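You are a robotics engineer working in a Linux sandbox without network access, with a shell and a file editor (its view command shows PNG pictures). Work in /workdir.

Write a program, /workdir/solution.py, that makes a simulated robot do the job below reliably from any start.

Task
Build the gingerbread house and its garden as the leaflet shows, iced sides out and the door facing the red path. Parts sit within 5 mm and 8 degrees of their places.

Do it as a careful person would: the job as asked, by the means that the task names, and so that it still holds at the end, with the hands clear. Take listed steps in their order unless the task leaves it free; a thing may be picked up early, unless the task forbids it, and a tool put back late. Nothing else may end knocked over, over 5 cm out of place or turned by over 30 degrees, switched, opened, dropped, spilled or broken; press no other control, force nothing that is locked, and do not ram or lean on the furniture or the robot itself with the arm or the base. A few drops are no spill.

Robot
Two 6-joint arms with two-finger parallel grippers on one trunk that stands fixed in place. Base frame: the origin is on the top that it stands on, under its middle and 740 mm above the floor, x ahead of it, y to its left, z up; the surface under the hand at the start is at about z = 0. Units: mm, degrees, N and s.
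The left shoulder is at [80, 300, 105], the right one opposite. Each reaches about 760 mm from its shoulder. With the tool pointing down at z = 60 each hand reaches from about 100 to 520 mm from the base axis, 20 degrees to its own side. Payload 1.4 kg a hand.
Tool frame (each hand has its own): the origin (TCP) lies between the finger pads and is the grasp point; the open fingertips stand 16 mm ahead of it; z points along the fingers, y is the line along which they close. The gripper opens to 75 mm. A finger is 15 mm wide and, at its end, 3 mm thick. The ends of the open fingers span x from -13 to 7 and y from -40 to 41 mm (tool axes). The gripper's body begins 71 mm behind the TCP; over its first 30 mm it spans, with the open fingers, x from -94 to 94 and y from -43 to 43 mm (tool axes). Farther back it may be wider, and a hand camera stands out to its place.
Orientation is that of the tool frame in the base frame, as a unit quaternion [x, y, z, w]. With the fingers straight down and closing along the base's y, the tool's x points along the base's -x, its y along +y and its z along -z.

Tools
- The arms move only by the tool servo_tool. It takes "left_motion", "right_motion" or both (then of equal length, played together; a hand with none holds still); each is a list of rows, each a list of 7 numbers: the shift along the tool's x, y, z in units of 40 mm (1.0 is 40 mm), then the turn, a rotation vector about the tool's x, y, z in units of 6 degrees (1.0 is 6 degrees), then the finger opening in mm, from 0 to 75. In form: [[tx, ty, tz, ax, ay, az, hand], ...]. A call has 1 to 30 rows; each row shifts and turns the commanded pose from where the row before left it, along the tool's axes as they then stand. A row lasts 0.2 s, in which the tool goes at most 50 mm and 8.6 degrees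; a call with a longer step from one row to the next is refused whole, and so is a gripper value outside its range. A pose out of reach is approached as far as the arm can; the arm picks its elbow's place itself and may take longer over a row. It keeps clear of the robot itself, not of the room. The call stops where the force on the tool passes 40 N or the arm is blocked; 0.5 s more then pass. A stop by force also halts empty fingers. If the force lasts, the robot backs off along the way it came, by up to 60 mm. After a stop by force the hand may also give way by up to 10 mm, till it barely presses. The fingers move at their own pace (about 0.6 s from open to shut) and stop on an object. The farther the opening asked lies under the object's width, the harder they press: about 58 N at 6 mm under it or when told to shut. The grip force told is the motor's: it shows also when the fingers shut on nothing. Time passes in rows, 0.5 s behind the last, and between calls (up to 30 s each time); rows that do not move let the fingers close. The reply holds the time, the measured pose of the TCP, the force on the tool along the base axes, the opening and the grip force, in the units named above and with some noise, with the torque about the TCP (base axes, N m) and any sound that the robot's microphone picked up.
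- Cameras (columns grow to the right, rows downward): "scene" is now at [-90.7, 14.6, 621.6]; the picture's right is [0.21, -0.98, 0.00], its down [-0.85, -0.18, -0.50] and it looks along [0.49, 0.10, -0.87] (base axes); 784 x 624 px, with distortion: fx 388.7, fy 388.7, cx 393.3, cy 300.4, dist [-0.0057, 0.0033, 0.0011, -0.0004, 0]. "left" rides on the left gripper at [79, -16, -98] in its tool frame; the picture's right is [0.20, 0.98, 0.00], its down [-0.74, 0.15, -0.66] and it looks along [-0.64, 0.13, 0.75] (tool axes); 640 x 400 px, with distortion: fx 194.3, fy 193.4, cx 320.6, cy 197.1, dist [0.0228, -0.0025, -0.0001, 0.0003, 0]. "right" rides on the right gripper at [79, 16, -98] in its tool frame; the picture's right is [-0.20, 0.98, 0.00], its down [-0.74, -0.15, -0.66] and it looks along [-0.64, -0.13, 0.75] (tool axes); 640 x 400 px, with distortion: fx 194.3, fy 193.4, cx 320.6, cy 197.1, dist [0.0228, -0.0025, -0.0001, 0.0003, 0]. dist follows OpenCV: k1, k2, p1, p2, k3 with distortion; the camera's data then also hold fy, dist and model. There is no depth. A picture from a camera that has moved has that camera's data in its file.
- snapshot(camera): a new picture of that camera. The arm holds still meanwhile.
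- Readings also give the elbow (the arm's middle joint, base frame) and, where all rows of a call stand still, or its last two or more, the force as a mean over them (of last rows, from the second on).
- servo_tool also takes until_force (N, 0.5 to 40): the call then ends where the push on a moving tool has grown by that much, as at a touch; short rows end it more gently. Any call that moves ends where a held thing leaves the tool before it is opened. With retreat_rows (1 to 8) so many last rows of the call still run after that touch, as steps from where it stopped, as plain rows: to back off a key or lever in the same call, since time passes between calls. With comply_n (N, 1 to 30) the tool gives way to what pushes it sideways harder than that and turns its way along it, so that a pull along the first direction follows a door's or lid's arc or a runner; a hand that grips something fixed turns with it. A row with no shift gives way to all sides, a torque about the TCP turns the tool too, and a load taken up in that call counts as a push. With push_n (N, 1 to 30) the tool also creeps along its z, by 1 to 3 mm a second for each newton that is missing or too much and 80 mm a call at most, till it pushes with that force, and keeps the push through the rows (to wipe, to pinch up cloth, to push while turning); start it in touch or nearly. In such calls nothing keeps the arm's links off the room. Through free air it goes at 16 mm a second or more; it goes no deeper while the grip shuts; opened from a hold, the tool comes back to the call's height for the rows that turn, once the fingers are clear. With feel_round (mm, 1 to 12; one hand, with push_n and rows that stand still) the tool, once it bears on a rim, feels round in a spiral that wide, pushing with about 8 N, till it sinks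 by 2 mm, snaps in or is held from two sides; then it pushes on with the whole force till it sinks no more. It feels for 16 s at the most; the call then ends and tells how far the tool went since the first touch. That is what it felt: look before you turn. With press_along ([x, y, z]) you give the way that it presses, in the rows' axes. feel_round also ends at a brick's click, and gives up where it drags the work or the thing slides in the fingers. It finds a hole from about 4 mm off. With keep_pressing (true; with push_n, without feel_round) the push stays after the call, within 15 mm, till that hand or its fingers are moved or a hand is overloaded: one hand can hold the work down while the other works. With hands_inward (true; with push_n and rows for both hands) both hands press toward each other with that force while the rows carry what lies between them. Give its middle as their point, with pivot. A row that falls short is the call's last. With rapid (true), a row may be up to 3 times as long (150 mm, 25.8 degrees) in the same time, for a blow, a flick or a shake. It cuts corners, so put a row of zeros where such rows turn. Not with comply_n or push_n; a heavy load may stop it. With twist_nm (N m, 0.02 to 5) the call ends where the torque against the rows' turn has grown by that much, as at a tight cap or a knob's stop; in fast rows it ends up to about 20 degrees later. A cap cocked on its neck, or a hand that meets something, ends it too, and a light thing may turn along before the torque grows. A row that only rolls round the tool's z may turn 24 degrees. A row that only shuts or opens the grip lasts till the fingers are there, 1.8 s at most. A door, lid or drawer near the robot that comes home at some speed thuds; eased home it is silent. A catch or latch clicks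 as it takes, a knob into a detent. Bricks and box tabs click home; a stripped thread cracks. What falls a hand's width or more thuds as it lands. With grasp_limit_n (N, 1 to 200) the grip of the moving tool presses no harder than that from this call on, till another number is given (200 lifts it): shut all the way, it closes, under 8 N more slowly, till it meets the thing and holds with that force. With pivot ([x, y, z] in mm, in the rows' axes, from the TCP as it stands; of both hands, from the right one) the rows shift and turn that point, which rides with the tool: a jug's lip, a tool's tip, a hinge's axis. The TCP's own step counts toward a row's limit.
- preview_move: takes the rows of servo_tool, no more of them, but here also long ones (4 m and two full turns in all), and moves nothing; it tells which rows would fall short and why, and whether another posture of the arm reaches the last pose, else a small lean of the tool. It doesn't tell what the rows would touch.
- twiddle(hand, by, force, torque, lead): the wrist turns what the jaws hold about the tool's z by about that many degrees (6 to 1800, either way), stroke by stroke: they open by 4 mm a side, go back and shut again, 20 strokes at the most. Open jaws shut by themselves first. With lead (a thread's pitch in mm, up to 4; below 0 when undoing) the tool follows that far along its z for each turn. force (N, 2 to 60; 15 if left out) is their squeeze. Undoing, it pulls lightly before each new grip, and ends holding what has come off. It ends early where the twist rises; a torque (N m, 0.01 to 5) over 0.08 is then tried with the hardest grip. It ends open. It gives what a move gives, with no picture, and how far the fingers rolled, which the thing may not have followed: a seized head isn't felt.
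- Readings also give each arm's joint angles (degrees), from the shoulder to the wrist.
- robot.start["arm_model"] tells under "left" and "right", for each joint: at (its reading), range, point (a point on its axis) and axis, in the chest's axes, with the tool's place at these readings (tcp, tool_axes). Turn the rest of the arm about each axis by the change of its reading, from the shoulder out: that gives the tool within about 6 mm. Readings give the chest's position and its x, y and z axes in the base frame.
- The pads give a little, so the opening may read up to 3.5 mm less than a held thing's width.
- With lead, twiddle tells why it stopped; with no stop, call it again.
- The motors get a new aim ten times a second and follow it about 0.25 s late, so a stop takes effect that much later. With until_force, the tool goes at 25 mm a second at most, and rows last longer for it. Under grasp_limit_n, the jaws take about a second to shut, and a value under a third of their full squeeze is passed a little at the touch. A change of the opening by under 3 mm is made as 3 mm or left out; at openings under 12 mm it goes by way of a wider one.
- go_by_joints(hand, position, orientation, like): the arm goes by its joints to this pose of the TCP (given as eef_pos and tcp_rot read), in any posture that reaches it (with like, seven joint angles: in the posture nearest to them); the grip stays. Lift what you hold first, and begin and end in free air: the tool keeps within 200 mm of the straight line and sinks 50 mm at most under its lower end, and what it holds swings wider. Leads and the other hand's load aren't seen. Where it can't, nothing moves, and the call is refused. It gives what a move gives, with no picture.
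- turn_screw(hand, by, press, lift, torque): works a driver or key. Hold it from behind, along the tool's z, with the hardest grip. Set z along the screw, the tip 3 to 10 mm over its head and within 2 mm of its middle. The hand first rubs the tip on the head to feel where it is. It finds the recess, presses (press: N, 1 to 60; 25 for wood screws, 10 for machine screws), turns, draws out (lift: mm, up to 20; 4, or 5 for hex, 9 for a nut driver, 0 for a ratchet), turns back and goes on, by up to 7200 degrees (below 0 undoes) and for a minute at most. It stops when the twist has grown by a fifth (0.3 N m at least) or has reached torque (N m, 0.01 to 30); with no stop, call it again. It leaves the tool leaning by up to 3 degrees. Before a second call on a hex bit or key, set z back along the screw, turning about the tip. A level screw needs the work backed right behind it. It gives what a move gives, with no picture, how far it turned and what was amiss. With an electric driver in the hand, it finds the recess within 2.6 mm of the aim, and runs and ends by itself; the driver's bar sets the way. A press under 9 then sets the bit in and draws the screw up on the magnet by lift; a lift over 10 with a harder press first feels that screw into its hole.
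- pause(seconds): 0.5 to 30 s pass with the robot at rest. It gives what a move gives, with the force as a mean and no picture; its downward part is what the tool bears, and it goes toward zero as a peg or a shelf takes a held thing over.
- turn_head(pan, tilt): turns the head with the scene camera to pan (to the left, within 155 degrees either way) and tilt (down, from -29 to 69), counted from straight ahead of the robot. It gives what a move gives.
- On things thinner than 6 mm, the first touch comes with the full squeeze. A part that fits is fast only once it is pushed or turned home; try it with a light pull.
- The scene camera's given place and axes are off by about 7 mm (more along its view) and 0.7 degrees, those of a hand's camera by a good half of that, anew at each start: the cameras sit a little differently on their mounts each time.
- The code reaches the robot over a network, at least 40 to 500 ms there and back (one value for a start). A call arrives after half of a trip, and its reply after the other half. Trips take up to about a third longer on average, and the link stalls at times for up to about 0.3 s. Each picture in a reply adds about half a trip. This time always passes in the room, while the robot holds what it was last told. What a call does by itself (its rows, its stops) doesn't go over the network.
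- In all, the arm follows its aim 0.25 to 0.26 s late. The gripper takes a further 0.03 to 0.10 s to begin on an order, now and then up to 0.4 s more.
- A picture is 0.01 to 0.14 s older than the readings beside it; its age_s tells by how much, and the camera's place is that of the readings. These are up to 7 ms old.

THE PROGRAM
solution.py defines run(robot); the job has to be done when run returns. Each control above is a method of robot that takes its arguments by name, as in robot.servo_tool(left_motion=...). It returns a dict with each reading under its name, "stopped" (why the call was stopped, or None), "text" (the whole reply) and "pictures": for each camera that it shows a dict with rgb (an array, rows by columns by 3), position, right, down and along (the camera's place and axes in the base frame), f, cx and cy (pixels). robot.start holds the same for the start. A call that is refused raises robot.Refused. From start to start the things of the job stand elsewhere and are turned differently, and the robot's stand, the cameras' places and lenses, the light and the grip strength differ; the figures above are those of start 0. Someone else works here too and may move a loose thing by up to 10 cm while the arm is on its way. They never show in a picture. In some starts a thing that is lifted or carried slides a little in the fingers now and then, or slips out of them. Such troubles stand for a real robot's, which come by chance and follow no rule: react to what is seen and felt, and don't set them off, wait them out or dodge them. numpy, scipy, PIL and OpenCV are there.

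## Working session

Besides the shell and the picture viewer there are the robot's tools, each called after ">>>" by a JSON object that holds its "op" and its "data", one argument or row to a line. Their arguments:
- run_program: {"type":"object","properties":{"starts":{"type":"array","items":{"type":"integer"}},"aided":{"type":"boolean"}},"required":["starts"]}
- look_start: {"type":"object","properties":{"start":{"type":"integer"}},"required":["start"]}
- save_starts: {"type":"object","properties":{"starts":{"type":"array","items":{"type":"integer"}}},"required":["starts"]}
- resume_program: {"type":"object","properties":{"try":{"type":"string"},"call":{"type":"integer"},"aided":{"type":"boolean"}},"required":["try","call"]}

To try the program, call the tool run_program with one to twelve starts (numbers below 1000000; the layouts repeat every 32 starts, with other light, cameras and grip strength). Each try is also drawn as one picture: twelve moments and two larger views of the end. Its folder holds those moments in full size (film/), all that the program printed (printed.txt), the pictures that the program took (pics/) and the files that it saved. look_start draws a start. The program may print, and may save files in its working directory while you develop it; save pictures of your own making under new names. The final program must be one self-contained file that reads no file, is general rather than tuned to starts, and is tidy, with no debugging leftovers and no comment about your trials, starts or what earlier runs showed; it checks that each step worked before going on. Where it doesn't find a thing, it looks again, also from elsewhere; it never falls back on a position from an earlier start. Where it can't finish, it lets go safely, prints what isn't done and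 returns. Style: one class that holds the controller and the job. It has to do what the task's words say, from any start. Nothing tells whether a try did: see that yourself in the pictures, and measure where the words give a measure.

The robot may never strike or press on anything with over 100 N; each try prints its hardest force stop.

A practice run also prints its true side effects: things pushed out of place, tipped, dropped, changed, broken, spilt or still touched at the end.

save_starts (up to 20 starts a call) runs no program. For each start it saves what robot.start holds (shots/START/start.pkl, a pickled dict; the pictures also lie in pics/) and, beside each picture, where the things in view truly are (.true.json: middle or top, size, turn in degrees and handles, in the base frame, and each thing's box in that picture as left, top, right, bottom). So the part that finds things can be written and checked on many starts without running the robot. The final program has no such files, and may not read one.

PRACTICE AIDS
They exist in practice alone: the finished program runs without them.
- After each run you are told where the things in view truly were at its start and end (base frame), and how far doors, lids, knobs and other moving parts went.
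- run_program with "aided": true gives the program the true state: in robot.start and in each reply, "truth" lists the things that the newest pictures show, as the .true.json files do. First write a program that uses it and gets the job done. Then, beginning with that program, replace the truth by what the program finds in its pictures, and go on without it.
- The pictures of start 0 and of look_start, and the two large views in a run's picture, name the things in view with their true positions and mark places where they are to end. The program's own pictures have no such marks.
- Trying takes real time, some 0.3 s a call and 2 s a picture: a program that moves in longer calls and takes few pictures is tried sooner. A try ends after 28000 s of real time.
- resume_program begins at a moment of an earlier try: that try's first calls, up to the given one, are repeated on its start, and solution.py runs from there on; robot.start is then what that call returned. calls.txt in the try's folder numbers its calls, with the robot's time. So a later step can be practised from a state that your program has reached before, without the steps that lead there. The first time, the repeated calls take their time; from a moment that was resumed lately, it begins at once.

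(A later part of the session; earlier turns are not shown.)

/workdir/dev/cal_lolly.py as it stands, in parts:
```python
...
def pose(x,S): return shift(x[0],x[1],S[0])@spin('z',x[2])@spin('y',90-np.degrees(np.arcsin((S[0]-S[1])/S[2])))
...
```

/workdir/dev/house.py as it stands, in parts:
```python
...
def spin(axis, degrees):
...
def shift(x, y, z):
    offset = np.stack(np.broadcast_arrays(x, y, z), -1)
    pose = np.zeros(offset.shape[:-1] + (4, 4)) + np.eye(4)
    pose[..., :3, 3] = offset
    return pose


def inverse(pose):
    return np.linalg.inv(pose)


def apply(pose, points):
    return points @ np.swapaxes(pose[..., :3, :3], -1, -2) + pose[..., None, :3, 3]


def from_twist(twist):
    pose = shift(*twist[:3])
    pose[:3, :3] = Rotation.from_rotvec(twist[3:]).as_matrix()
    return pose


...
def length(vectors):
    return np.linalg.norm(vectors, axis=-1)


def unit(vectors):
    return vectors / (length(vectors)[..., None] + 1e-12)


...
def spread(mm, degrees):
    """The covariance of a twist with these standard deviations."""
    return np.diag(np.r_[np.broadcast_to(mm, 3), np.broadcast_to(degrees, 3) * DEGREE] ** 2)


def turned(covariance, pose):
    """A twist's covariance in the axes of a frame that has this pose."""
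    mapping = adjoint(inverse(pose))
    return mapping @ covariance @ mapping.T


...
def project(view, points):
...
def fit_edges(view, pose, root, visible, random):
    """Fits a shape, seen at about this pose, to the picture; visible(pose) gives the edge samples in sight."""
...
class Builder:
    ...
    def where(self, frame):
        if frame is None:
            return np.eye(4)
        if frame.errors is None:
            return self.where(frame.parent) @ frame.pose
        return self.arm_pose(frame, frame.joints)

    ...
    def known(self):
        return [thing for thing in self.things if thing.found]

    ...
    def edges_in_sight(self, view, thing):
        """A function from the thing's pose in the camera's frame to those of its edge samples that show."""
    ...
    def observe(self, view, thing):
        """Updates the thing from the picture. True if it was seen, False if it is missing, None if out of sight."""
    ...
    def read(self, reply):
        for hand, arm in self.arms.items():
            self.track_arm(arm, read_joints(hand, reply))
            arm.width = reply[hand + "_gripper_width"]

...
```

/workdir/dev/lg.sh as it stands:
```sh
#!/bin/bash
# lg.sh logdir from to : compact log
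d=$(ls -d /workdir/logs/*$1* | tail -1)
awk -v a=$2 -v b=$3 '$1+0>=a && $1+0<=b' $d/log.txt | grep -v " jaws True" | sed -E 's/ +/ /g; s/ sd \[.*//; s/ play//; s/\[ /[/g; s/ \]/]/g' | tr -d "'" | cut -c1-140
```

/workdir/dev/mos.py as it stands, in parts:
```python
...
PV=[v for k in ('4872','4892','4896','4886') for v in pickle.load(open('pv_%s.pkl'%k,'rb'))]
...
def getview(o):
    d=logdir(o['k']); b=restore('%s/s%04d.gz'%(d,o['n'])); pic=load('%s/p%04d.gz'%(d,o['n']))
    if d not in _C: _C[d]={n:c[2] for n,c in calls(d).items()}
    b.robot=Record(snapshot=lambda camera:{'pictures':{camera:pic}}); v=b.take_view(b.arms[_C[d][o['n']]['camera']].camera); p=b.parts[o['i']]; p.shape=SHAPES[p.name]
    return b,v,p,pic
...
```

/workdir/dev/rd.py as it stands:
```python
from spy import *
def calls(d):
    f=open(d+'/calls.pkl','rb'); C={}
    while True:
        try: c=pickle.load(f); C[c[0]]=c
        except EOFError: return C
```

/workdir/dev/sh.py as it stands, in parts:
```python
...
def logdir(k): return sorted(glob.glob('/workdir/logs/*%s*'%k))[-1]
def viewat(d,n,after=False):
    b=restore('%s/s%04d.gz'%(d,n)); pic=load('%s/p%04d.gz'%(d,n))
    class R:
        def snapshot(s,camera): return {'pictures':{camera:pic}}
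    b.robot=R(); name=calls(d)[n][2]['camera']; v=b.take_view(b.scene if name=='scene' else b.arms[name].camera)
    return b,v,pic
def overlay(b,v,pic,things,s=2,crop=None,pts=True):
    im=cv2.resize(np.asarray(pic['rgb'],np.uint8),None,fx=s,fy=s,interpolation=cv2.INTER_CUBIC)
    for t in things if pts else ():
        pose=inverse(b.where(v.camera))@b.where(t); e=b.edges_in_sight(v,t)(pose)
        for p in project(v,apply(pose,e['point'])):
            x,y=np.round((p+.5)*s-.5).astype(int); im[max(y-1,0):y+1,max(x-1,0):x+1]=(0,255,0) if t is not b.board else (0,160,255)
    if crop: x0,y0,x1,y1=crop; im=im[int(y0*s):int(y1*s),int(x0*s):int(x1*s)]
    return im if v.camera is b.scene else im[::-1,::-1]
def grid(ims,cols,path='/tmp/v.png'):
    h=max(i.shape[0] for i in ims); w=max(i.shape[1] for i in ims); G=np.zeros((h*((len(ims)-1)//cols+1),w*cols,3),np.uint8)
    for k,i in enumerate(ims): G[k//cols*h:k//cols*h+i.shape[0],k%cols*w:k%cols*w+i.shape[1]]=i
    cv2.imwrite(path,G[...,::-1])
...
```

View /tmp/v.png

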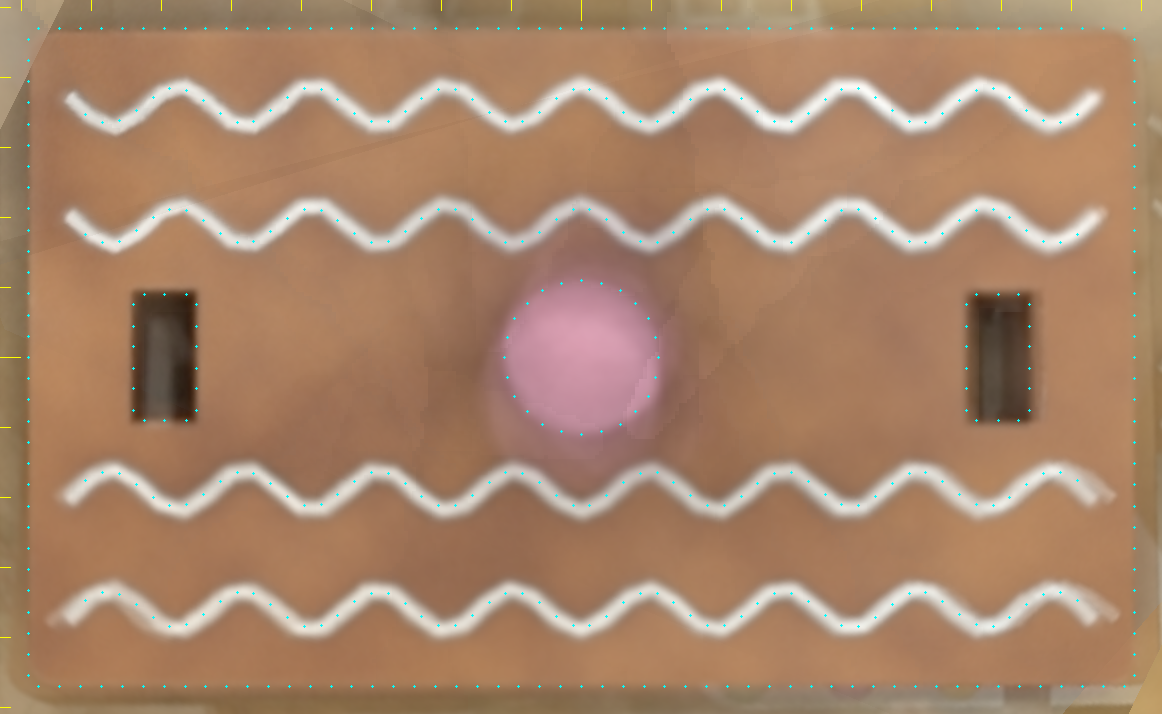

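```bash
cd /workdir/dev; cat > a_.py <<'E'
from mos import *
def half(v):
    im=cv2.resize(v.image,None,fx=.5,fy=.5,interpolation=cv2.INTER_AREA); im=cv2.GaussianBlur(im,(0,0),.5)
    return Record(**{**vars(v),'image':im,'log':np.log(cv2.GaussianBlur(im,(0,0),.6)+12),'maps':{},'focal':v.focal/2,'centre':(v.centre+.5)/2-.5,'size':v.size//2})
for o in [o for o in PV if o['name']=='roof' and o['held']]:
    b,v,p,pic=getview(o); out=[]
    J=inverse(p.pose)
    for vv,s in ((v,1),(v,9),(half(v),1),(half(v),9)):
        r=b.fit(vv,p,p.slack*s); out.append('q%.2f %s'%(r.quality,tw(shift(0,0,-8)@p.pose@from_twist(r.twist)@inverse(shift(0,0,-8)@p.pose)).round().astype(int)))
    print(o['k'],o['n'],' | '.join(out))
E
python a_.py | sed 's/  */ /g'
```

```text
4872 64 q0.42 [-1 0 0 -1 1 2] | q0.58 [0 2 0 1 1 4] | q0.65 [ 0 0 0 -1 0 2] | q0.76 [0 1 0 0 1 4]
4872 502 q0.59 [ 0 -1 1 0 -1 0] | q0.60 [ 0 -1 1 0 -1 0] | q0.73 [ 0 0 0 0 -1 0] | q0.74 [ 0 -1 0 0 -1 0]
4872 514 q0.60 [ 9 2 -5 -2 0 0] | q0.64 [12 2 -4 -2 1 -1] | q0.76 [ 6 0 -7 -2 0 0] | q0.80 [ 9 2 -5 -2 0 0]
4872 516 q0.61 [-7 0 4 1 -3 0] | q0.62 [-7 0 4 1 -3 0] | q0.72 [-6 0 4 1 -3 0] | q0.72 [-6 0 4 1 -3 0]
4872 518 q0.59 [0 0 0 0 0 0] | q0.62 [ 0 0 1 -1 0 0] | q0.75 [0 0 0 0 0 0] | q0.75 [ 0 0 0 -1 1 0]
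4892 564 q0.59 [0 0 0 0 0 0] | q0.59 [0 0 0 0 0 0] | q0.72 [1 0 0 0 0 0] | q0.73 [ 1 0 -1 1 0 0]
4892 596 q0.62 [ 0 -1 0 0 -1 0] | q0.66 [ 0 -1 1 0 -1 0] | q0.80 [ 0 0 0 0 -1 0] | q0.81 [ 0 -1 0 0 -1 0]
4892 607 q0.58 [ 1 2 -5 1 -2 1] | q0.63 [ 0 2 -5 1 -2 2] | q0.69 [ 2 1 -5 0 -2 1] | q0.76 [ 5 0 -6 1 -2 2]
4892 609 q0.65 [ 1 0 0 0 -4 0] | q0.67 [ 1 -1 0 -1 -4 0] | q0.80 [ 1 0 0 0 -5 0] | q0.81 [ 1 -1 0 0 -5 0]
4896 389 q0.50 [ 1 0 0 0 -1 0] | q0.51 [ 1 1 1 1 -2 1] | q0.70 [ 1 0 0 0 -1 0] | q0.70 [ 1 1 0 0 -1 0]
4886 62 q0.54 [0 0 1 0 0 0] | q0.54 [0 0 1 0 0 0] | q0.76 [1 0 0 0 0 0] | q0.76 [1 1 0 1 0 0]
4886 465 q0.67 [-2 2 0 2 0 -4] | q0.67 [-1 2 0 3 0 -4] | q0.81 [-2 1 0 2 0 -4] | q0.81 [-2 2 0 3 0 -4]
4886 467 q0.38 [-1 0 5 -1 -3 1] | q0.37 [ 0 0 4 1 -3 3] | q0.57 [-1 0 4 -1 -3 1] | q0.60 [ 0 1 5 0 -4 2]
4886 499 q0.46 [ 4 1 -1 2 -2 0] | q0.77 [ 9 4 -1 2 -2 -6] | q0.61 [-1 1 -1 1 -3 0] | q0.87 [ 7 4 0 3 -2 -6]
4886 501 q0.18 [-1 0 4 1 2 -1] | q0.43 [-1 1 4 1 -4 -8] | q0.26 [-1 0 4 1 3 -1] | q0.63 [-1 1 5 2 -3 -7]
4886 580 q0.72 [-6 3 -3 2 -3 3] | q0.73 [-7 4 -3 2 -3 3] | q0.80 [-4 2 -2 2 -3 3] | q0.84 [-5 3 -2 2 -3 3]
4886 582 q0.46 [-1 0 6 0 -2 -2] | q0.49 [-2 1 6 1 -2 -2] | q0.66 [ 0 0 4 0 -1 -2] | q0.72 [-1 1 5 0 -1 -2]
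4886 627 q0.58 [ 0 2 1 1 -5 1] | q0.60 [-2 0 0 1 -5 2] | q0.69 [ 0 1 1 2 -5 1] | q0.71 [ 5 1 3 1 -5 3]
4886 629 q0.36 [-1 0 5 -2 -1 2] | q0.49 [-1 1 7 -2 -3 3] | q0.58 [ 0 0 3 -1 0 3] | q0.70 [ 0 1 6 -2 -2 3]
```

```bash
cd /workdir/dev; ./lg.sh 4872 513 516; ./lg.sh 4886 498 502; cat > a_.py <<'E'
from sh import *
ims=[]
for k,n in (('4872',514),('4886',499)):
    b,v,pic=viewat(logdir(k),n); b.observe(v,b.board)
    ims.append(np.ascontiguousarray(overlay(b,v,pic,b.known(),1.6,(100,0,560,330))))
grid(ims,2)
E
python a_.py
```

```text
 513 travel face left 9 at [405.9 208. 204.7] lag [-5.6 2. 0.3] F [-4.6 -0.8 -3.3] w 33.9 
 514 see left board True [n175 q0.80 e70 b0.0, n174 q0.80 e69 b0.0] d [-0. -1.5 0.8 -0.1 -0.1 -0.3]
 514 see left back gable True [n19 q0.55 e2 b-0.4, n20 q0.67 e3 b0.2] d [-0. 0. -0. 0. 0. -0.]
 514 see left front gable True [n33 q0.56 e5 b-0.2, n70 q0.41 e-1 b0.1] d [1.1 0.2 1.1 -0.3 0.4 0.6]
 514 see left roof True [n344 q0.38 e-11 b0.3, n335 q0.57 e50 b-0.1] d [-6.9 -2.6 5. 1.5 0.6 0.4]
 515 travel park left 9 at [213.7 500.5 232.3] lag [4.5 -0.1 -0.2] F [1.3 -0.4 -2.7] w 33.9 
 516 see right board True [n125 q0.86 e57 b-0.1, n125 q0.87 e58 b-0.1] d [0.3 -0.8 0. 0. 0. -0.1]
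 516 see right back gable True [n27 q0.80 e10 b-0.6, n21 q0.94 e11 b-0.0] d [0.1 0.4 -0.1 -0.1 0. -0.1]
 516 see right front gable True [n35 q0.26 e-4 b-0.0, n26 q0.90 e12 b0.0] d [-1.4 -0.3 0.7 1.4 -0.3 2.2]
 516 see right roof True [n333 q0.32 e-29 b-0.3, n328 q0.61 e64 b-0.2] d [6.5 3. -4.9 0.9 -3.1 0.2]
 498 travel face right 18 at [380.3 98.7 161.6] lag [-0.7 -5.4 1.5] F [-2.4 -0.8 -0.7] w 30.1 
 499 see right board True [n114 q0.72 e35 b-0.0, n111 q0.70 e33 b-0.1] d [1.2 -1.2 -0.6 -0.2 0. -0.6]
 499 see right back gable True [n104 q0.44 e1 b-0.1, n106 q0.77 e33 b-0.0] d [-0.1 0.9 0.3 -3.2 5.3 -1.]
 499 see right front gable True [n79 q0.72 e19 b-0.2, n71 q0.73 e21 b0.4] d [0.2 -1.5 0.2 0.4 -0.1 -0.2]
 499 see right roof False [n176 q0.35 e-9 b0.0, n178 q0.42 e0 b-0.1] d [-0. 0. 0. -0. -0. -0.]
 500 travel park right 18 at [221.1 -491.4 229.9] lag [6.9 -3. 1.9] F [1.8 0.1 1.9] w 30.1 
 501 see left board True [n76 q0.88 e36 b-0.1, n76 q0.89 e37 b-0.1] d [0.8 0.2 0.3 -0. -0.1 0.2]
 501 see left back gable True [n16 q0.67 e4 b-0.0, n17 q0.61 e4 b-0.0] d [-0.5 0.5 0.5 -0.1 -0.1 -0.]
 501 see left front gable True [n26 q0.75 e9 b-0.3, n27 q0.68 e7 b-0.0] d [0. 0.1 -0.1 -0. 0. -0.]
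 501 see left roof False [n339 q0.17 e-77 b-0.3, n335 q0.17 e-76 b-0.1] d [0. -0. 0. 0. 0. 0.]
 502 settle glide left 9 at [363.6 221.3 130.7] lag [0.2 0.3 -0.2] F [0.2 -0.7 -1.] w 19.8 
```

View /tmp/v.png

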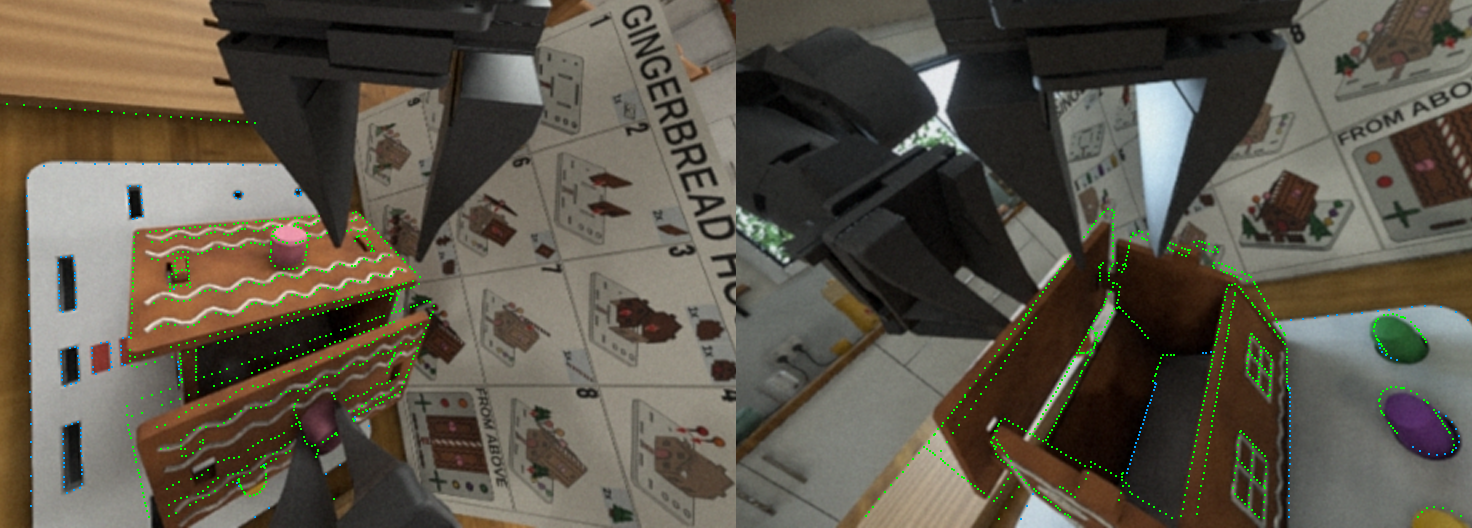

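```bash
cd /workdir/dev; cat > a_.py <<'E'
from mos import *
def half(v):
    im=cv2.resize(v.image,None,fx=.5,fy=.5,interpolation=cv2.INTER_AREA); im=cv2.GaussianBlur(im,(0,0),.5)
    return Record(**{**vars(v),'image':im,'log':np.log(cv2.GaussianBlur(im,(0,0),.6)+12),'maps':{},'focal':v.focal/2,'centre':(v.centre+.5)/2-.5,'size':v.size//2})
ims=[]
for k,ns in (('4872',(508,514,516)),('4892',(605,607,609))):
  for n in ns:
    try: b,v,pic=viewat(logdir(k),n)
    except Exception as e: print(n,'none'); continue
    p=[a.held for a in b.arms.values() if a.held][0]; own=p.parent.parent.camera is v.camera
    C=inverse(b.where(v.camera)); rb=b.fit(v,b.board,spread(4,1.5)); B=C@b.where(b.board)@from_twist(rb.twist)
    best=max((b.fit(half(v) if own else v,p,spread(4,3)) for _ in range(4)),key=lambda r:r.quality); R=C@b.where(p)@from_twist(best.twist)
    seat=[s for s in b.seats if s.name=='right roof panel'][0]
    sd=np.sqrt(np.diag(turned(np.linalg.inv(rb.information),inverse(B)@R)))/np.r_[1,1,1,[DEGREE]*3]
    print(k,n,v.camera.name,'qb %.2f n%d'%(rb.quality,len(rb.edges)),'qr %.2f'%best.quality,'roof in seat',tw(inverse(B@seat.pose)@R),'prior',tw(inverse(b.where(b.board)@seat.pose)@b.where(p)),'sd',sd)
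    if k=='4872' and n>510:
        b.board.pose=b.where(v.camera)@B; p.pose=inverse(b.where(p.parent))@b.where(v.camera)@R
        ims.append(np.ascontiguousarray(overlay(b,v,pic,[b.board,p],1.8,(130,0,560,330) if not own else (80,20,510,350))))
grid(ims,2)
E
python a_.py
```

```text
4872 508 right qb 0.85 n145 qr 0.70 roof in seat [-1.8 -2.  13.7  0.6 -0.2 -0.4] prior [-1.6 -0.3 14.5  0.3  0.2 -0.2] sd [0.3 0.4 0.5 0.2 0.2 0.1]
4872 514 left qb 0.80 n177 qr 0.64 roof in seat [-10.5  -5.6  15.3   2.2   2.7   0.9] prior [-2.2  0.3 13.7  0.3  0.2 -0.2] sd [1.3 1.  0.6 0.4 0.5 0.3]
4872 516 right qb 0.86 n127 qr 0.72 roof in seat [-0.9 -0.7 12.6  2.9 -1.8  0.5] prior [-8.1 -3.3 18.3  1.8  0.7  0.3] sd [0.2 0.3 0.5 0.2 0.2 0.1]
605 none
4892 607 left qb 0.72 n150 qr 0.63 roof in seat [ 0.3 -3.  20.   1.2  1.9 -1.5] prior [ 0.4  0.6 16.6 -0.1  0.   0.1] sd [0.5 0.5 0.3 0.2 0.2 0.2]
4892 609 right qb 0.77 n50 qr 0.81 roof in seat [-2.1  3.7 15.2  0.4  3.8  0.5] prior [ 1.8  1.4 16.1  0.  -0.   0.2] sd [1.1 0.4 0.4 0.2 0.3 0.2]
```

View /tmp/v.png

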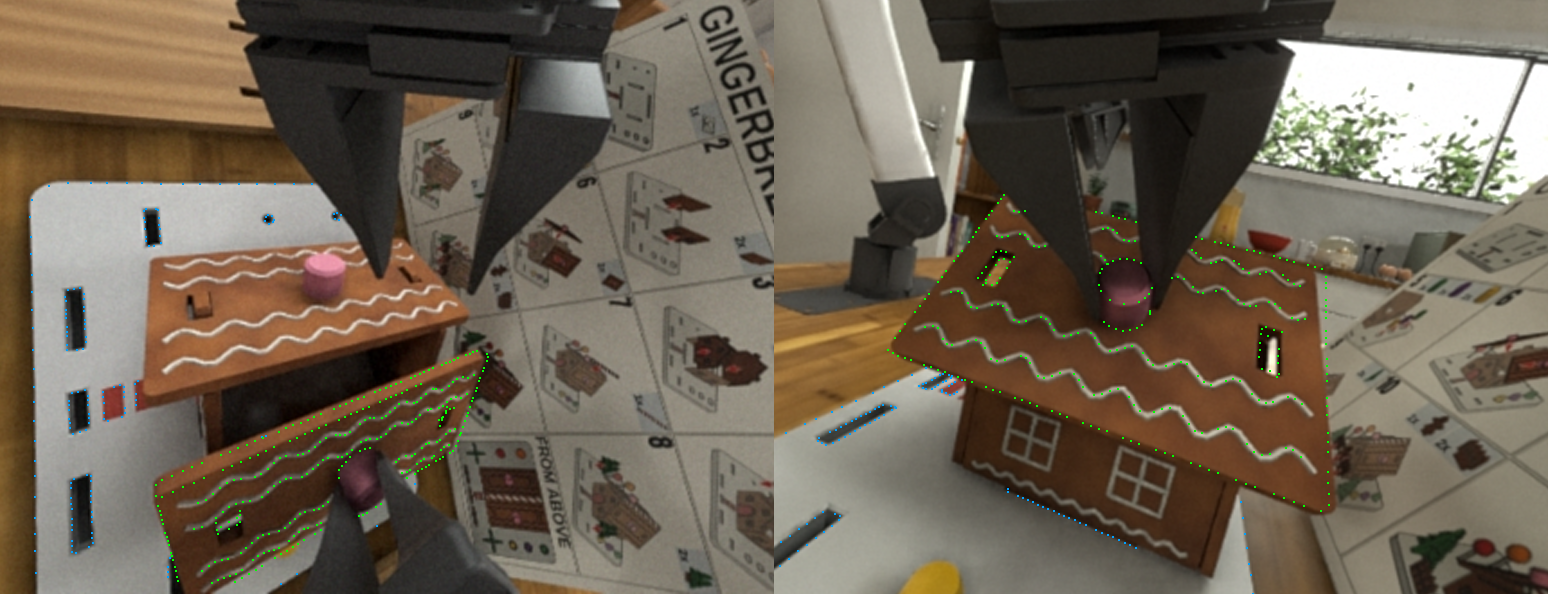

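```bash
cd /workdir/dev; cat > a_.py <<'E'
from mos import *
for k,ns in (('4872',(478,504,514,516,529,531)),('4892',(577,607,609))):
  C_=calls(logdir(k))
  for n in ns:
    b,v,pic=viewat(logdir(k),n)
    C=inverse(b.where(v.camera)); rb=b.fit(v,b.board,spread(4,1.5)); B=C@b.where(b.board)@from_twist(rb.twist)
    print(k,n,v.camera.name,'qb %.2f n%d'%(rb.quality,len(rb.edges)),'cam in board',inverse(B)[:3,3],'d',tw(from_twist(rb.twist)),v.focal,v.centre)
    for s in b.seats:
        if s.part and ('wall' in s.name or 'roof' in s.name or 'gable' in s.name):
            rs=[r for _ in range(3) if (r:=b.fit(v,s.part,spread(3,2)))]
            if rs and len(rs[0].edges)>70: r=max(rs,key=lambda r:r.quality); print('      ',s.name,'q%.2f n%d'%(r.quality,len(r.edges)),tw(inverse(B@s.pose)@C@b.where(s.part)@from_twist(r.twist)))
  for n in ns[2:3]:
    for m in (n-2,n-1,n+1):
        r=C_[m][3]
        if 'right_eef_pos' in r: print(m,r['right_eef_pos'],r['right_tcp_rot'],r['right_gripper_width'])
    print([(t['name'],t['centre'],t['yaw'],t['tilt']) for m in (n-6,n,n+2) for t in C_[m][3]['truth'] if 'roof' in t['name']])
E
python a_.py
```

```text
4872 478 left qb 0.83 n151 cam in board [ 15.5 171.1 194.2] d [ 0.3  0.5  0.2 -0.2 -0.1  0.1] [194.3 193.4] [320.6 197.1]
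       left roof panel q0.79 n335 [ 0.3 -1.1 -1.   0.4 -0.2  0.3]
4872 504 right qb 0.85 n144 cam in board [  56.  -189.   130.4] d [ 0.6 -1.3  1.5  0.7 -0.4 -0.2] [194.3 193.4] [320.6 197.1]
       right wall q0.76 n174 [ 1.   0.8 -1.3  2.8  0.2 -0.4]
4872 514 left qb 0.80 n177 cam in board [-26.5  25.6 292.2] d [-0.3 -2.1  1.   1.1 -1.1 -0.5] [194.3 193.4] [320.6 197.1]
       left roof panel q0.76 n363 [ 3.5 -2.   1.7  1.5  0.9  0.7]
4872 516 right qb 0.86 n127 cam in board [  55.4 -186.2  128.9] d [ 0.1 -0.9  0.7  0.7 -0.2 -0.3] [194.3 193.4] [320.6 197.1]
       right wall q0.75 n131 [ 0.5  0.4 -1.   2.6 -0.4 -0.5]
4872 529 right qb 0.78 n132 cam in board [  52.2 -187.8  147.5] d [ 0.5 -0.6  1.2  0.9 -0.1 -0.4] [194.3 193.4] [320.6 197.1]
       right wall q0.28 n173 [ 6.8 -1.6  0.3  1.3 -0.2  0.8]
       right roof panel q0.18 n353 [-1.6 -2.4  0.7  1.   0.4 -0. ]
4872 531 right qb 0.66 n28 cam in board [-110.5  -21.9  167.7] d [ 2.3  0.9  0.6  1.8 -0.6  1.3] [194.3 193.4] [320.6 197.1]
       left roof panel q0.58 n84 [5.5 0.6 1.  4.6 4.4 0.3]
       right roof panel q0.27 n298 [ 9.9  0.4  0.4  2.2  3.2 -1.7]
512 [398.4, 74.1, 118.2] [0.811, -0.481, -0.209, -0.26] 20.1
513 [398.5, 73.9, 118.1] [0.81, -0.482, -0.208, -0.261] 20.1
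515 [398.3, 74.0, 118.0] [0.81, -0.482, -0.208, -0.261] 20.1
[('roof panel', [392.0, 101.0, 120.0], 93.0, 42), ('roof panel', [387.0, 203.0, 108.0], -88.0, 45), ('roof panel', [391.0, 102.0, 119.0], 94.0, 44), ('roof panel', [386.0, 204.0, 108.0], -89.0, 45), ('roof panel', [390.0, 102.0, 119.0], 94.0, 44), ('roof panel', [386.0, 204.0, 108.0], -89.0, 45)]
4892 577 left qb 0.78 n110 cam in board [-40.1 111.3 218.6] d [-0.8 -0.7 -0.2 -0.4 -0.2 -0.2] [194.3 193.4] [320.6 197.1]
       left roof panel q0.80 n331 [-0.8  0.3 -0.7  0.4 -0.6  0.3]
4892 607 left qb 0.72 n150 cam in board [-89.2  25.9 257.3] d [-1.8 -1.3  0.4  0.1  0.4 -0.4] [194.3 193.4] [320.6 197.1]
       front gable q0.65 n116 [-0.9 -0.7  1.4  0.  -0.4 -0.3]
       left roof panel q0.73 n365 [ 1.8 -0.1  1.8 -0.   0.2  0. ]
4892 609 right qb 0.77 n50 cam in board [ 70.3 -92.5 239. ] d [ 0.7  0.   2.8 -0.9  0.5 -0. ] [194.3 193.4] [320.6 197.1]
       left roof panel q0.50 n214 [ 2.4  1.1 -2.3 -0.8 -1.3 -1.7]
608 [385.1, -199.4, 133.6] [0.745, 0.53, 0.226, -0.336] 19.6
610 [386.8, -200.8, 132.0] [0.736, 0.519, 0.248, -0.357] 19.6
[('roof panel', [383.0, -183.0, 121.0], -91.0, 47), ('roof panel', [381.0, -92.0, 108.0], -90.0, 45), ('roof panel', [381.0, -189.0, 127.0], -91.0, 43), ('roof panel', [382.0, -92.0, 108.0], -90.0, 45), ('roof panel', [382.0, -190.0, 125.0], -91.0, 47), ('roof panel', [382.0, -92.0, 108.0], -90.0, 45)]
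```

```bash
cd /workdir/dev; cat > a_.py <<'E'
from mos import *
for k in ('4872','4892','4886'):
  C_=calls(logdir(k)); print(k,{str(t['size']) for c in C_.values() for t in c[3].get('truth') or [] if 'roof' in t['name']})
  for o in [o for o in PV if o['name']=='roof' and o['k']==k and o['q']>.5]:
    n=o['n']; b,v,p,pic=getview(o); T=C_[n][3]['truth']; tb=[t for t in T if t['name']=='snow board']
    C=inverse(b.where(v.camera)); rb=b.fit(v,b.board,spread(2,.7))
    if not tb or not rb or rb.quality<.7 or len(rb.edges)<90: continue
    B=C@b.where(b.board)@from_twist(rb.twist); TB=shift(*tb[0]['centre'][:2],18)@spin('z',tb[0]['yaw']+90)
    est=apply(inverse(B)@o['P'],np.array([0,0,6.5]))[0]; tr=[apply(inverse(TB),np.array(t['centre']))[0] for t in T if 'roof' in t['name']]; i=np.argmin(length(np.array(tr)-est)); e=est-tr[i]; s=tr[i]-inverse(B)[:3,3]
    print('  ',n,'part',o['i'],'truth#',i,'held' if o['held'] else '    ','q%.2f'%o['q'],'dist %.0f'%length(s),'along %.1f'%(e@unit(s)),'across %.1f'%length(np.cross(e,unit(s))),'knob px',project(v,o['P'][:3,3]).round())
E
python a_.py
```

```text
4872 {'[94.0, 158.0, 25.0]'}
   49 part 14 truth# 0      q0.68 dist 142 along -1.2 across 1.0 knob px [273.  68.]
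   51 part 14 truth# 0      q0.78 dist 162 along 0.4 across 1.3 knob px [318. 153.]
   53 part 14 truth# 0      q0.72 dist 141 along -0.1 across 2.1 knob px [321. 176.]
   434 part 15 truth# 1      q0.77 dist 170 along -2.2 across 2.0 knob px [312. 179.]
   478 part 15 truth# 1      q0.79 dist 167 along 0.6 across 2.0 knob px [315. 172.]
   494 part 14 truth# 0      q0.74 dist 153 along -0.1 across 1.1 knob px [313. 170.]
   496 part 14 truth# 0      q0.71 dist 135 along -0.2 across 1.0 knob px [316. 180.]
   502 part 14 truth# 0 held q0.59 dist 133 along 8.3 across 3.4 knob px [315. 180.]
   514 part 14 truth# 0 held q0.60 dist 215 along 6.3 across 1.6 knob px [361.  71.]
   514 part 15 truth# 1      q0.76 dist 211 along 0.9 across 2.7 knob px [380. 170.]
   516 part 14 truth# 0 held q0.61 dist 133 along 7.5 across 4.1 knob px [315. 180.]
   518 part 14 truth# 0 held q0.59 dist 135 along 6.2 across 4.8 knob px [315. 180.]
   533 part 15 truth# 1      q0.54 dist 163 along -5.6 across 6.2 knob px [ 444. -123.]
4892 {'[94.0, 158.0, 25.0]'}
   564 part 14 truth# 1 held q0.59 dist 135 along 5.0 across 3.3 knob px [323. 180.]
   577 part 14 truth# 1      q0.80 dist 161 along 0.7 across 2.1 knob px [330. 166.]
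   583 part 15 truth# 0      q0.61 dist 158 along -0.5 across 1.3 knob px [251.  81.]
   587 part 15 truth# 0      q0.75 dist 168 along -1.0 across 1.9 knob px [318. 157.]
   589 part 15 truth# 0      q0.70 dist 147 along -1.0 across 1.2 knob px [313. 177.]
   607 part 14 truth# 1      q0.72 dist 206 along 0.2 across 1.1 knob px [427. 172.]
   607 part 15 truth# 0 held q0.58 dist 204 along 6.4 across 2.7 knob px [355. 107.]
4886 {'[94.0, 158.0, 25.0]'}
   47 part 14 truth# 0      q0.70 dist 178 along 0.5 across 1.4 knob px [395.  90.]
   49 part 14 truth# 0      q0.65 dist 161 along -0.1 across 2.2 knob px [375.  64.]
   51 part 14 truth# 0      q0.77 dist 156 along -1.2 across 1.7 knob px [317. 156.]
   53 part 14 truth# 0      q0.70 dist 134 along -1.0 across 1.8 knob px [319. 175.]
   465 part 14 truth# 0      q0.64 dist 232 along -6.0 across 2.6 knob px [690. 206.]
   465 part 15 truth# 1 held q0.67 dist 215 along 1.6 across 2.2 knob px [246.  96.]
   555 part 14 truth# 0      q0.64 dist 189 along 2.8 across 2.4 knob px [344.  83.]
   557 part 14 truth# 0      q0.74 dist 165 along 1.8 across 2.6 knob px [385. 112.]
   560 part 14 truth# 0      q0.66 dist 153 along 0.6 across 2.4 knob px [322. 160.]
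   562 part 14 truth# 0      q0.62 dist 131 along 0.5 across 2.6 knob px [320. 176.]
   627 part 14 truth# 0 held q0.58 dist 205 along 3.4 across 3.5 knob px [277. 112.]
```

```bash
cd /workdir/dev; cat > a_.py <<'E'
from mos import *
ims=[]
C_=calls(logdir('4872'))
for n in (514,516):
    o=[o for o in PV if o['n']==n and o['k']=='4872' and o['held']][0]
    b,v,p,pic=getview(o); T=C_[n][3]['truth']; tb=[t for t in T if t['name']=='snow board']
    C=inverse(b.where(v.camera)); rb=b.fit(v,b.board,spread(2,.7)); B=C@b.where(b.board)@from_twist(rb.twist); TB=shift(*tb[0]['centre'][:2],18)@spin('z',tb[0]['yaw']+90)
    t=[t for t in T if 'roof' in t['name']][0]; print(t)
    c=apply(B@inverse(TB),np.array(t['centre']))[0]; P=o['P'].copy(); P[:3,3]+=c-apply(P,np.array([0,0,6.5]))[0]
    root=np.linalg.cholesky(spread(1.5,2.5))
    r=max((fit_edges(v,P,root,b.edges_in_sight(v,p),b.random) for _ in range(5)),key=lambda r:r.quality); print(r.quality,tw(from_twist(root@r.state)))
    p.pose=inverse(b.where(p.parent))@b.where(v.camera)@P
    ims.append(np.ascontiguousarray(overlay(b,v,pic,[p],2.2,(270,0,500,170) if n==514 else (100,50,440,270))))
grid(ims,2)
E
python a_.py
```

```text
{'name': 'roof panel', 'centre': [391.0, 102.0, 119.0], 'size': [94.0, 158.0, 25.0], 'yaw': 94.0, 'tilt': 44, 'foot_top_z': [77.0, 161.0]}
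0.5429194815402275 [-1.5 -3.3 -0.7  0.7 -0.2 -0.4]
{'name': 'roof panel', 'centre': [390.0, 102.0, 119.0], 'size': [94.0, 158.0, 25.0], 'yaw': 94.0, 'tilt': 44, 'foot_top_z': [77.0, 161.0]}
0.5050381562477144 [ 2.1 -3.  -4.7 -1.2  0.8 -0.1]
```

View /tmp/v.png

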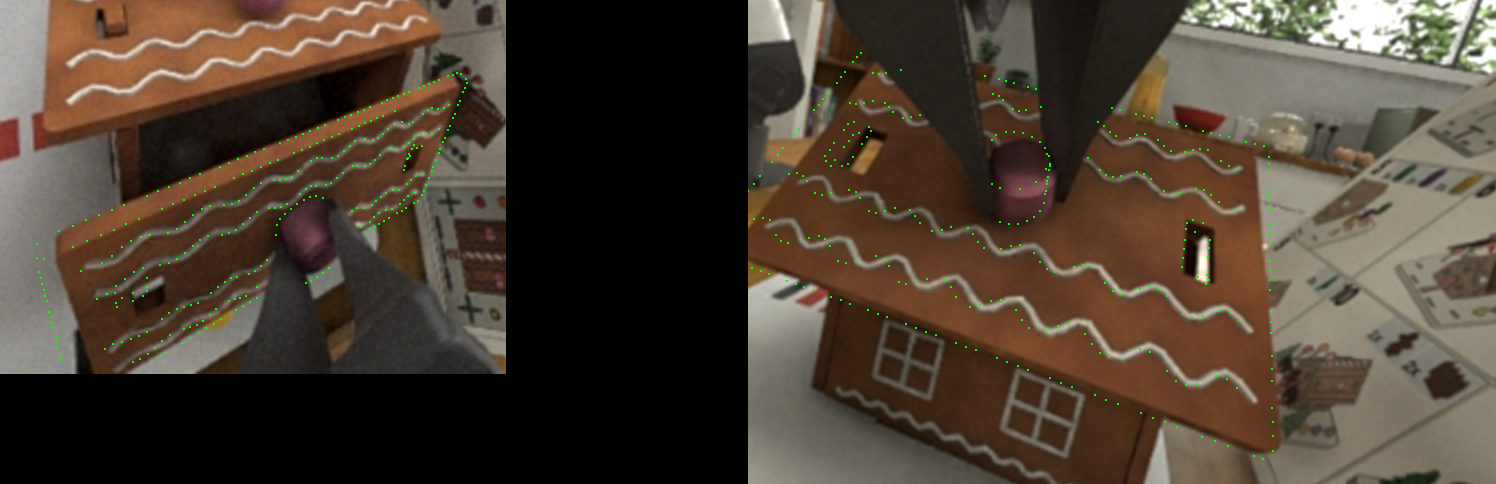

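```bash
cd /workdir/dev
cat > a_.py <<'E'
from mos import *
def half(v):
    im=cv2.resize(v.image,None,fx=.5,fy=.5,interpolation=cv2.INTER_AREA); im=cv2.GaussianBlur(im,(0,0),.5)
    return Record(**{**vars(v),'image':im,'log':np.log(cv2.GaussianBlur(im,(0,0),.6)+12),'maps':{},'focal':v.focal/2,'centre':(v.centre+.5)/2-.5,'size':v.size//2})
def squashed(S,a,s):
    e=S.edges.copy(); e['point']+=(s-1)*np.outer(e['point']@a,a); return Record(**{**vars(S),'edges':e})
cnt={}
for o in [o for o in PV if o['held'] and ('roof' in o['name'] or 'loll' in o['name'] or 'gum' in o['name'])]:
    key=(o['k'],o['name']); cnt[key]=cnt.get(key,0)+1
    if cnt[key]>(3 if 'roof' in o['name'] else 1): continue
    b,v,p,pic=getview(o); arm=p.parent.parent; a=p.pose[1,:3]; out=[]; own=arm.camera is v.camera
    for s in (1,.97,.94,.91,.88,.85,.8):
        p.shape=squashed(SHAPES[p.name],a,s); r=max((b.fit(half(v) if own and p.name=='roof' else v,p,p.slack*2) for _ in range(2)),key=lambda r:r.quality); out.append('%.2f'%r.quality)
    print(o['k'],o['n'],o['name'][-8:],'own' if own else 'oth','w',arm.width,'axis',a.round(2).tolist(),' '.join(out))
E
python a_.py
```

```text
4872 64 roof own w 19.8 axis [-0.27, 0.96, 0.01] 0.74 0.84 0.84 0.72 0.64 0.55 0.41
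4872 502 roof own w 20.1 axis [-0.51, 0.86, 0.01] 0.74 0.78 0.80 0.70 0.59 0.51 0.41
4872 514 roof oth w 20.1 axis [-0.51, 0.86, 0.02] 0.62 0.68 0.73 0.73 0.72 0.59 0.45
4892 564 roof own w 19.9 axis [0.97, 0.25, -0.01] 0.72 0.79 0.82 0.69 0.54 0.50 0.35
4892 596 roof own w 19.6 axis [-0.27, -0.96, -0.01] 0.81 0.82 0.86 0.80 0.70 0.45 0.40
4892 607 roof oth w 19.6 axis [-0.27, -0.96, -0.01] 0.62 0.63 0.63 0.61 0.61 0.59 0.55
4896 389 roof own w 19.7 axis [-0.28, -0.96, -0.03] 0.70 0.77 0.80 0.73 0.59 0.51 0.32
4886 62 roof own w 20.2 axis [-0.87, -0.48, -0.0] 0.76 0.83 0.85 0.74 0.62 0.49 0.39
4886 465 roof oth w 20.5 axis [-0.0, -1.0, -0.0] 0.66 0.74 0.74 0.74 0.74 0.71 0.65
4886 467 roof own w 20.2 axis [-0.09, -1.0, 0.02] 0.58 0.75 0.83 0.70 0.54 0.46 0.32
```

```bash
cd /workdir/dev; cat > a_.py <<'E'
from mos import *
import re
ims=[]
for k,name in (('4892','orange lollipop'),('4886','orange lollipop'),('4892','green gumdrop'),('4872','yellow gumdrop')):
    d=logdir(k); L=open(d+'/log.txt').read().split('\n'); on=False
    for i,l in enumerate(L):
        if 'MOVE' in l: on=name in l
        if on and 'grip pick' in l: n=int(l.split()[0]); break
    for m in (n-1,n+2):
        try: b,v,pic=viewat(d,m)
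        except Exception: b,v,pic=viewat(d,m-1 if m<n else m+1)
        p=[p for p in b.parts if p.name==name][0]; c=project(v,apply(inverse(b.where(v.camera)),b.where(p)[:3,3]))[0].round()
        if m<n: b.observe(v,p)
        ims.append(np.ascontiguousarray(overlay(b,v,pic,[p],4,(c[0]-35,c[1]-35,c[0]+35,c[1]+35))))
grid(ims[0::2]+ims[1::2],4)
E
python a_.py
```

```text
(no output)
```

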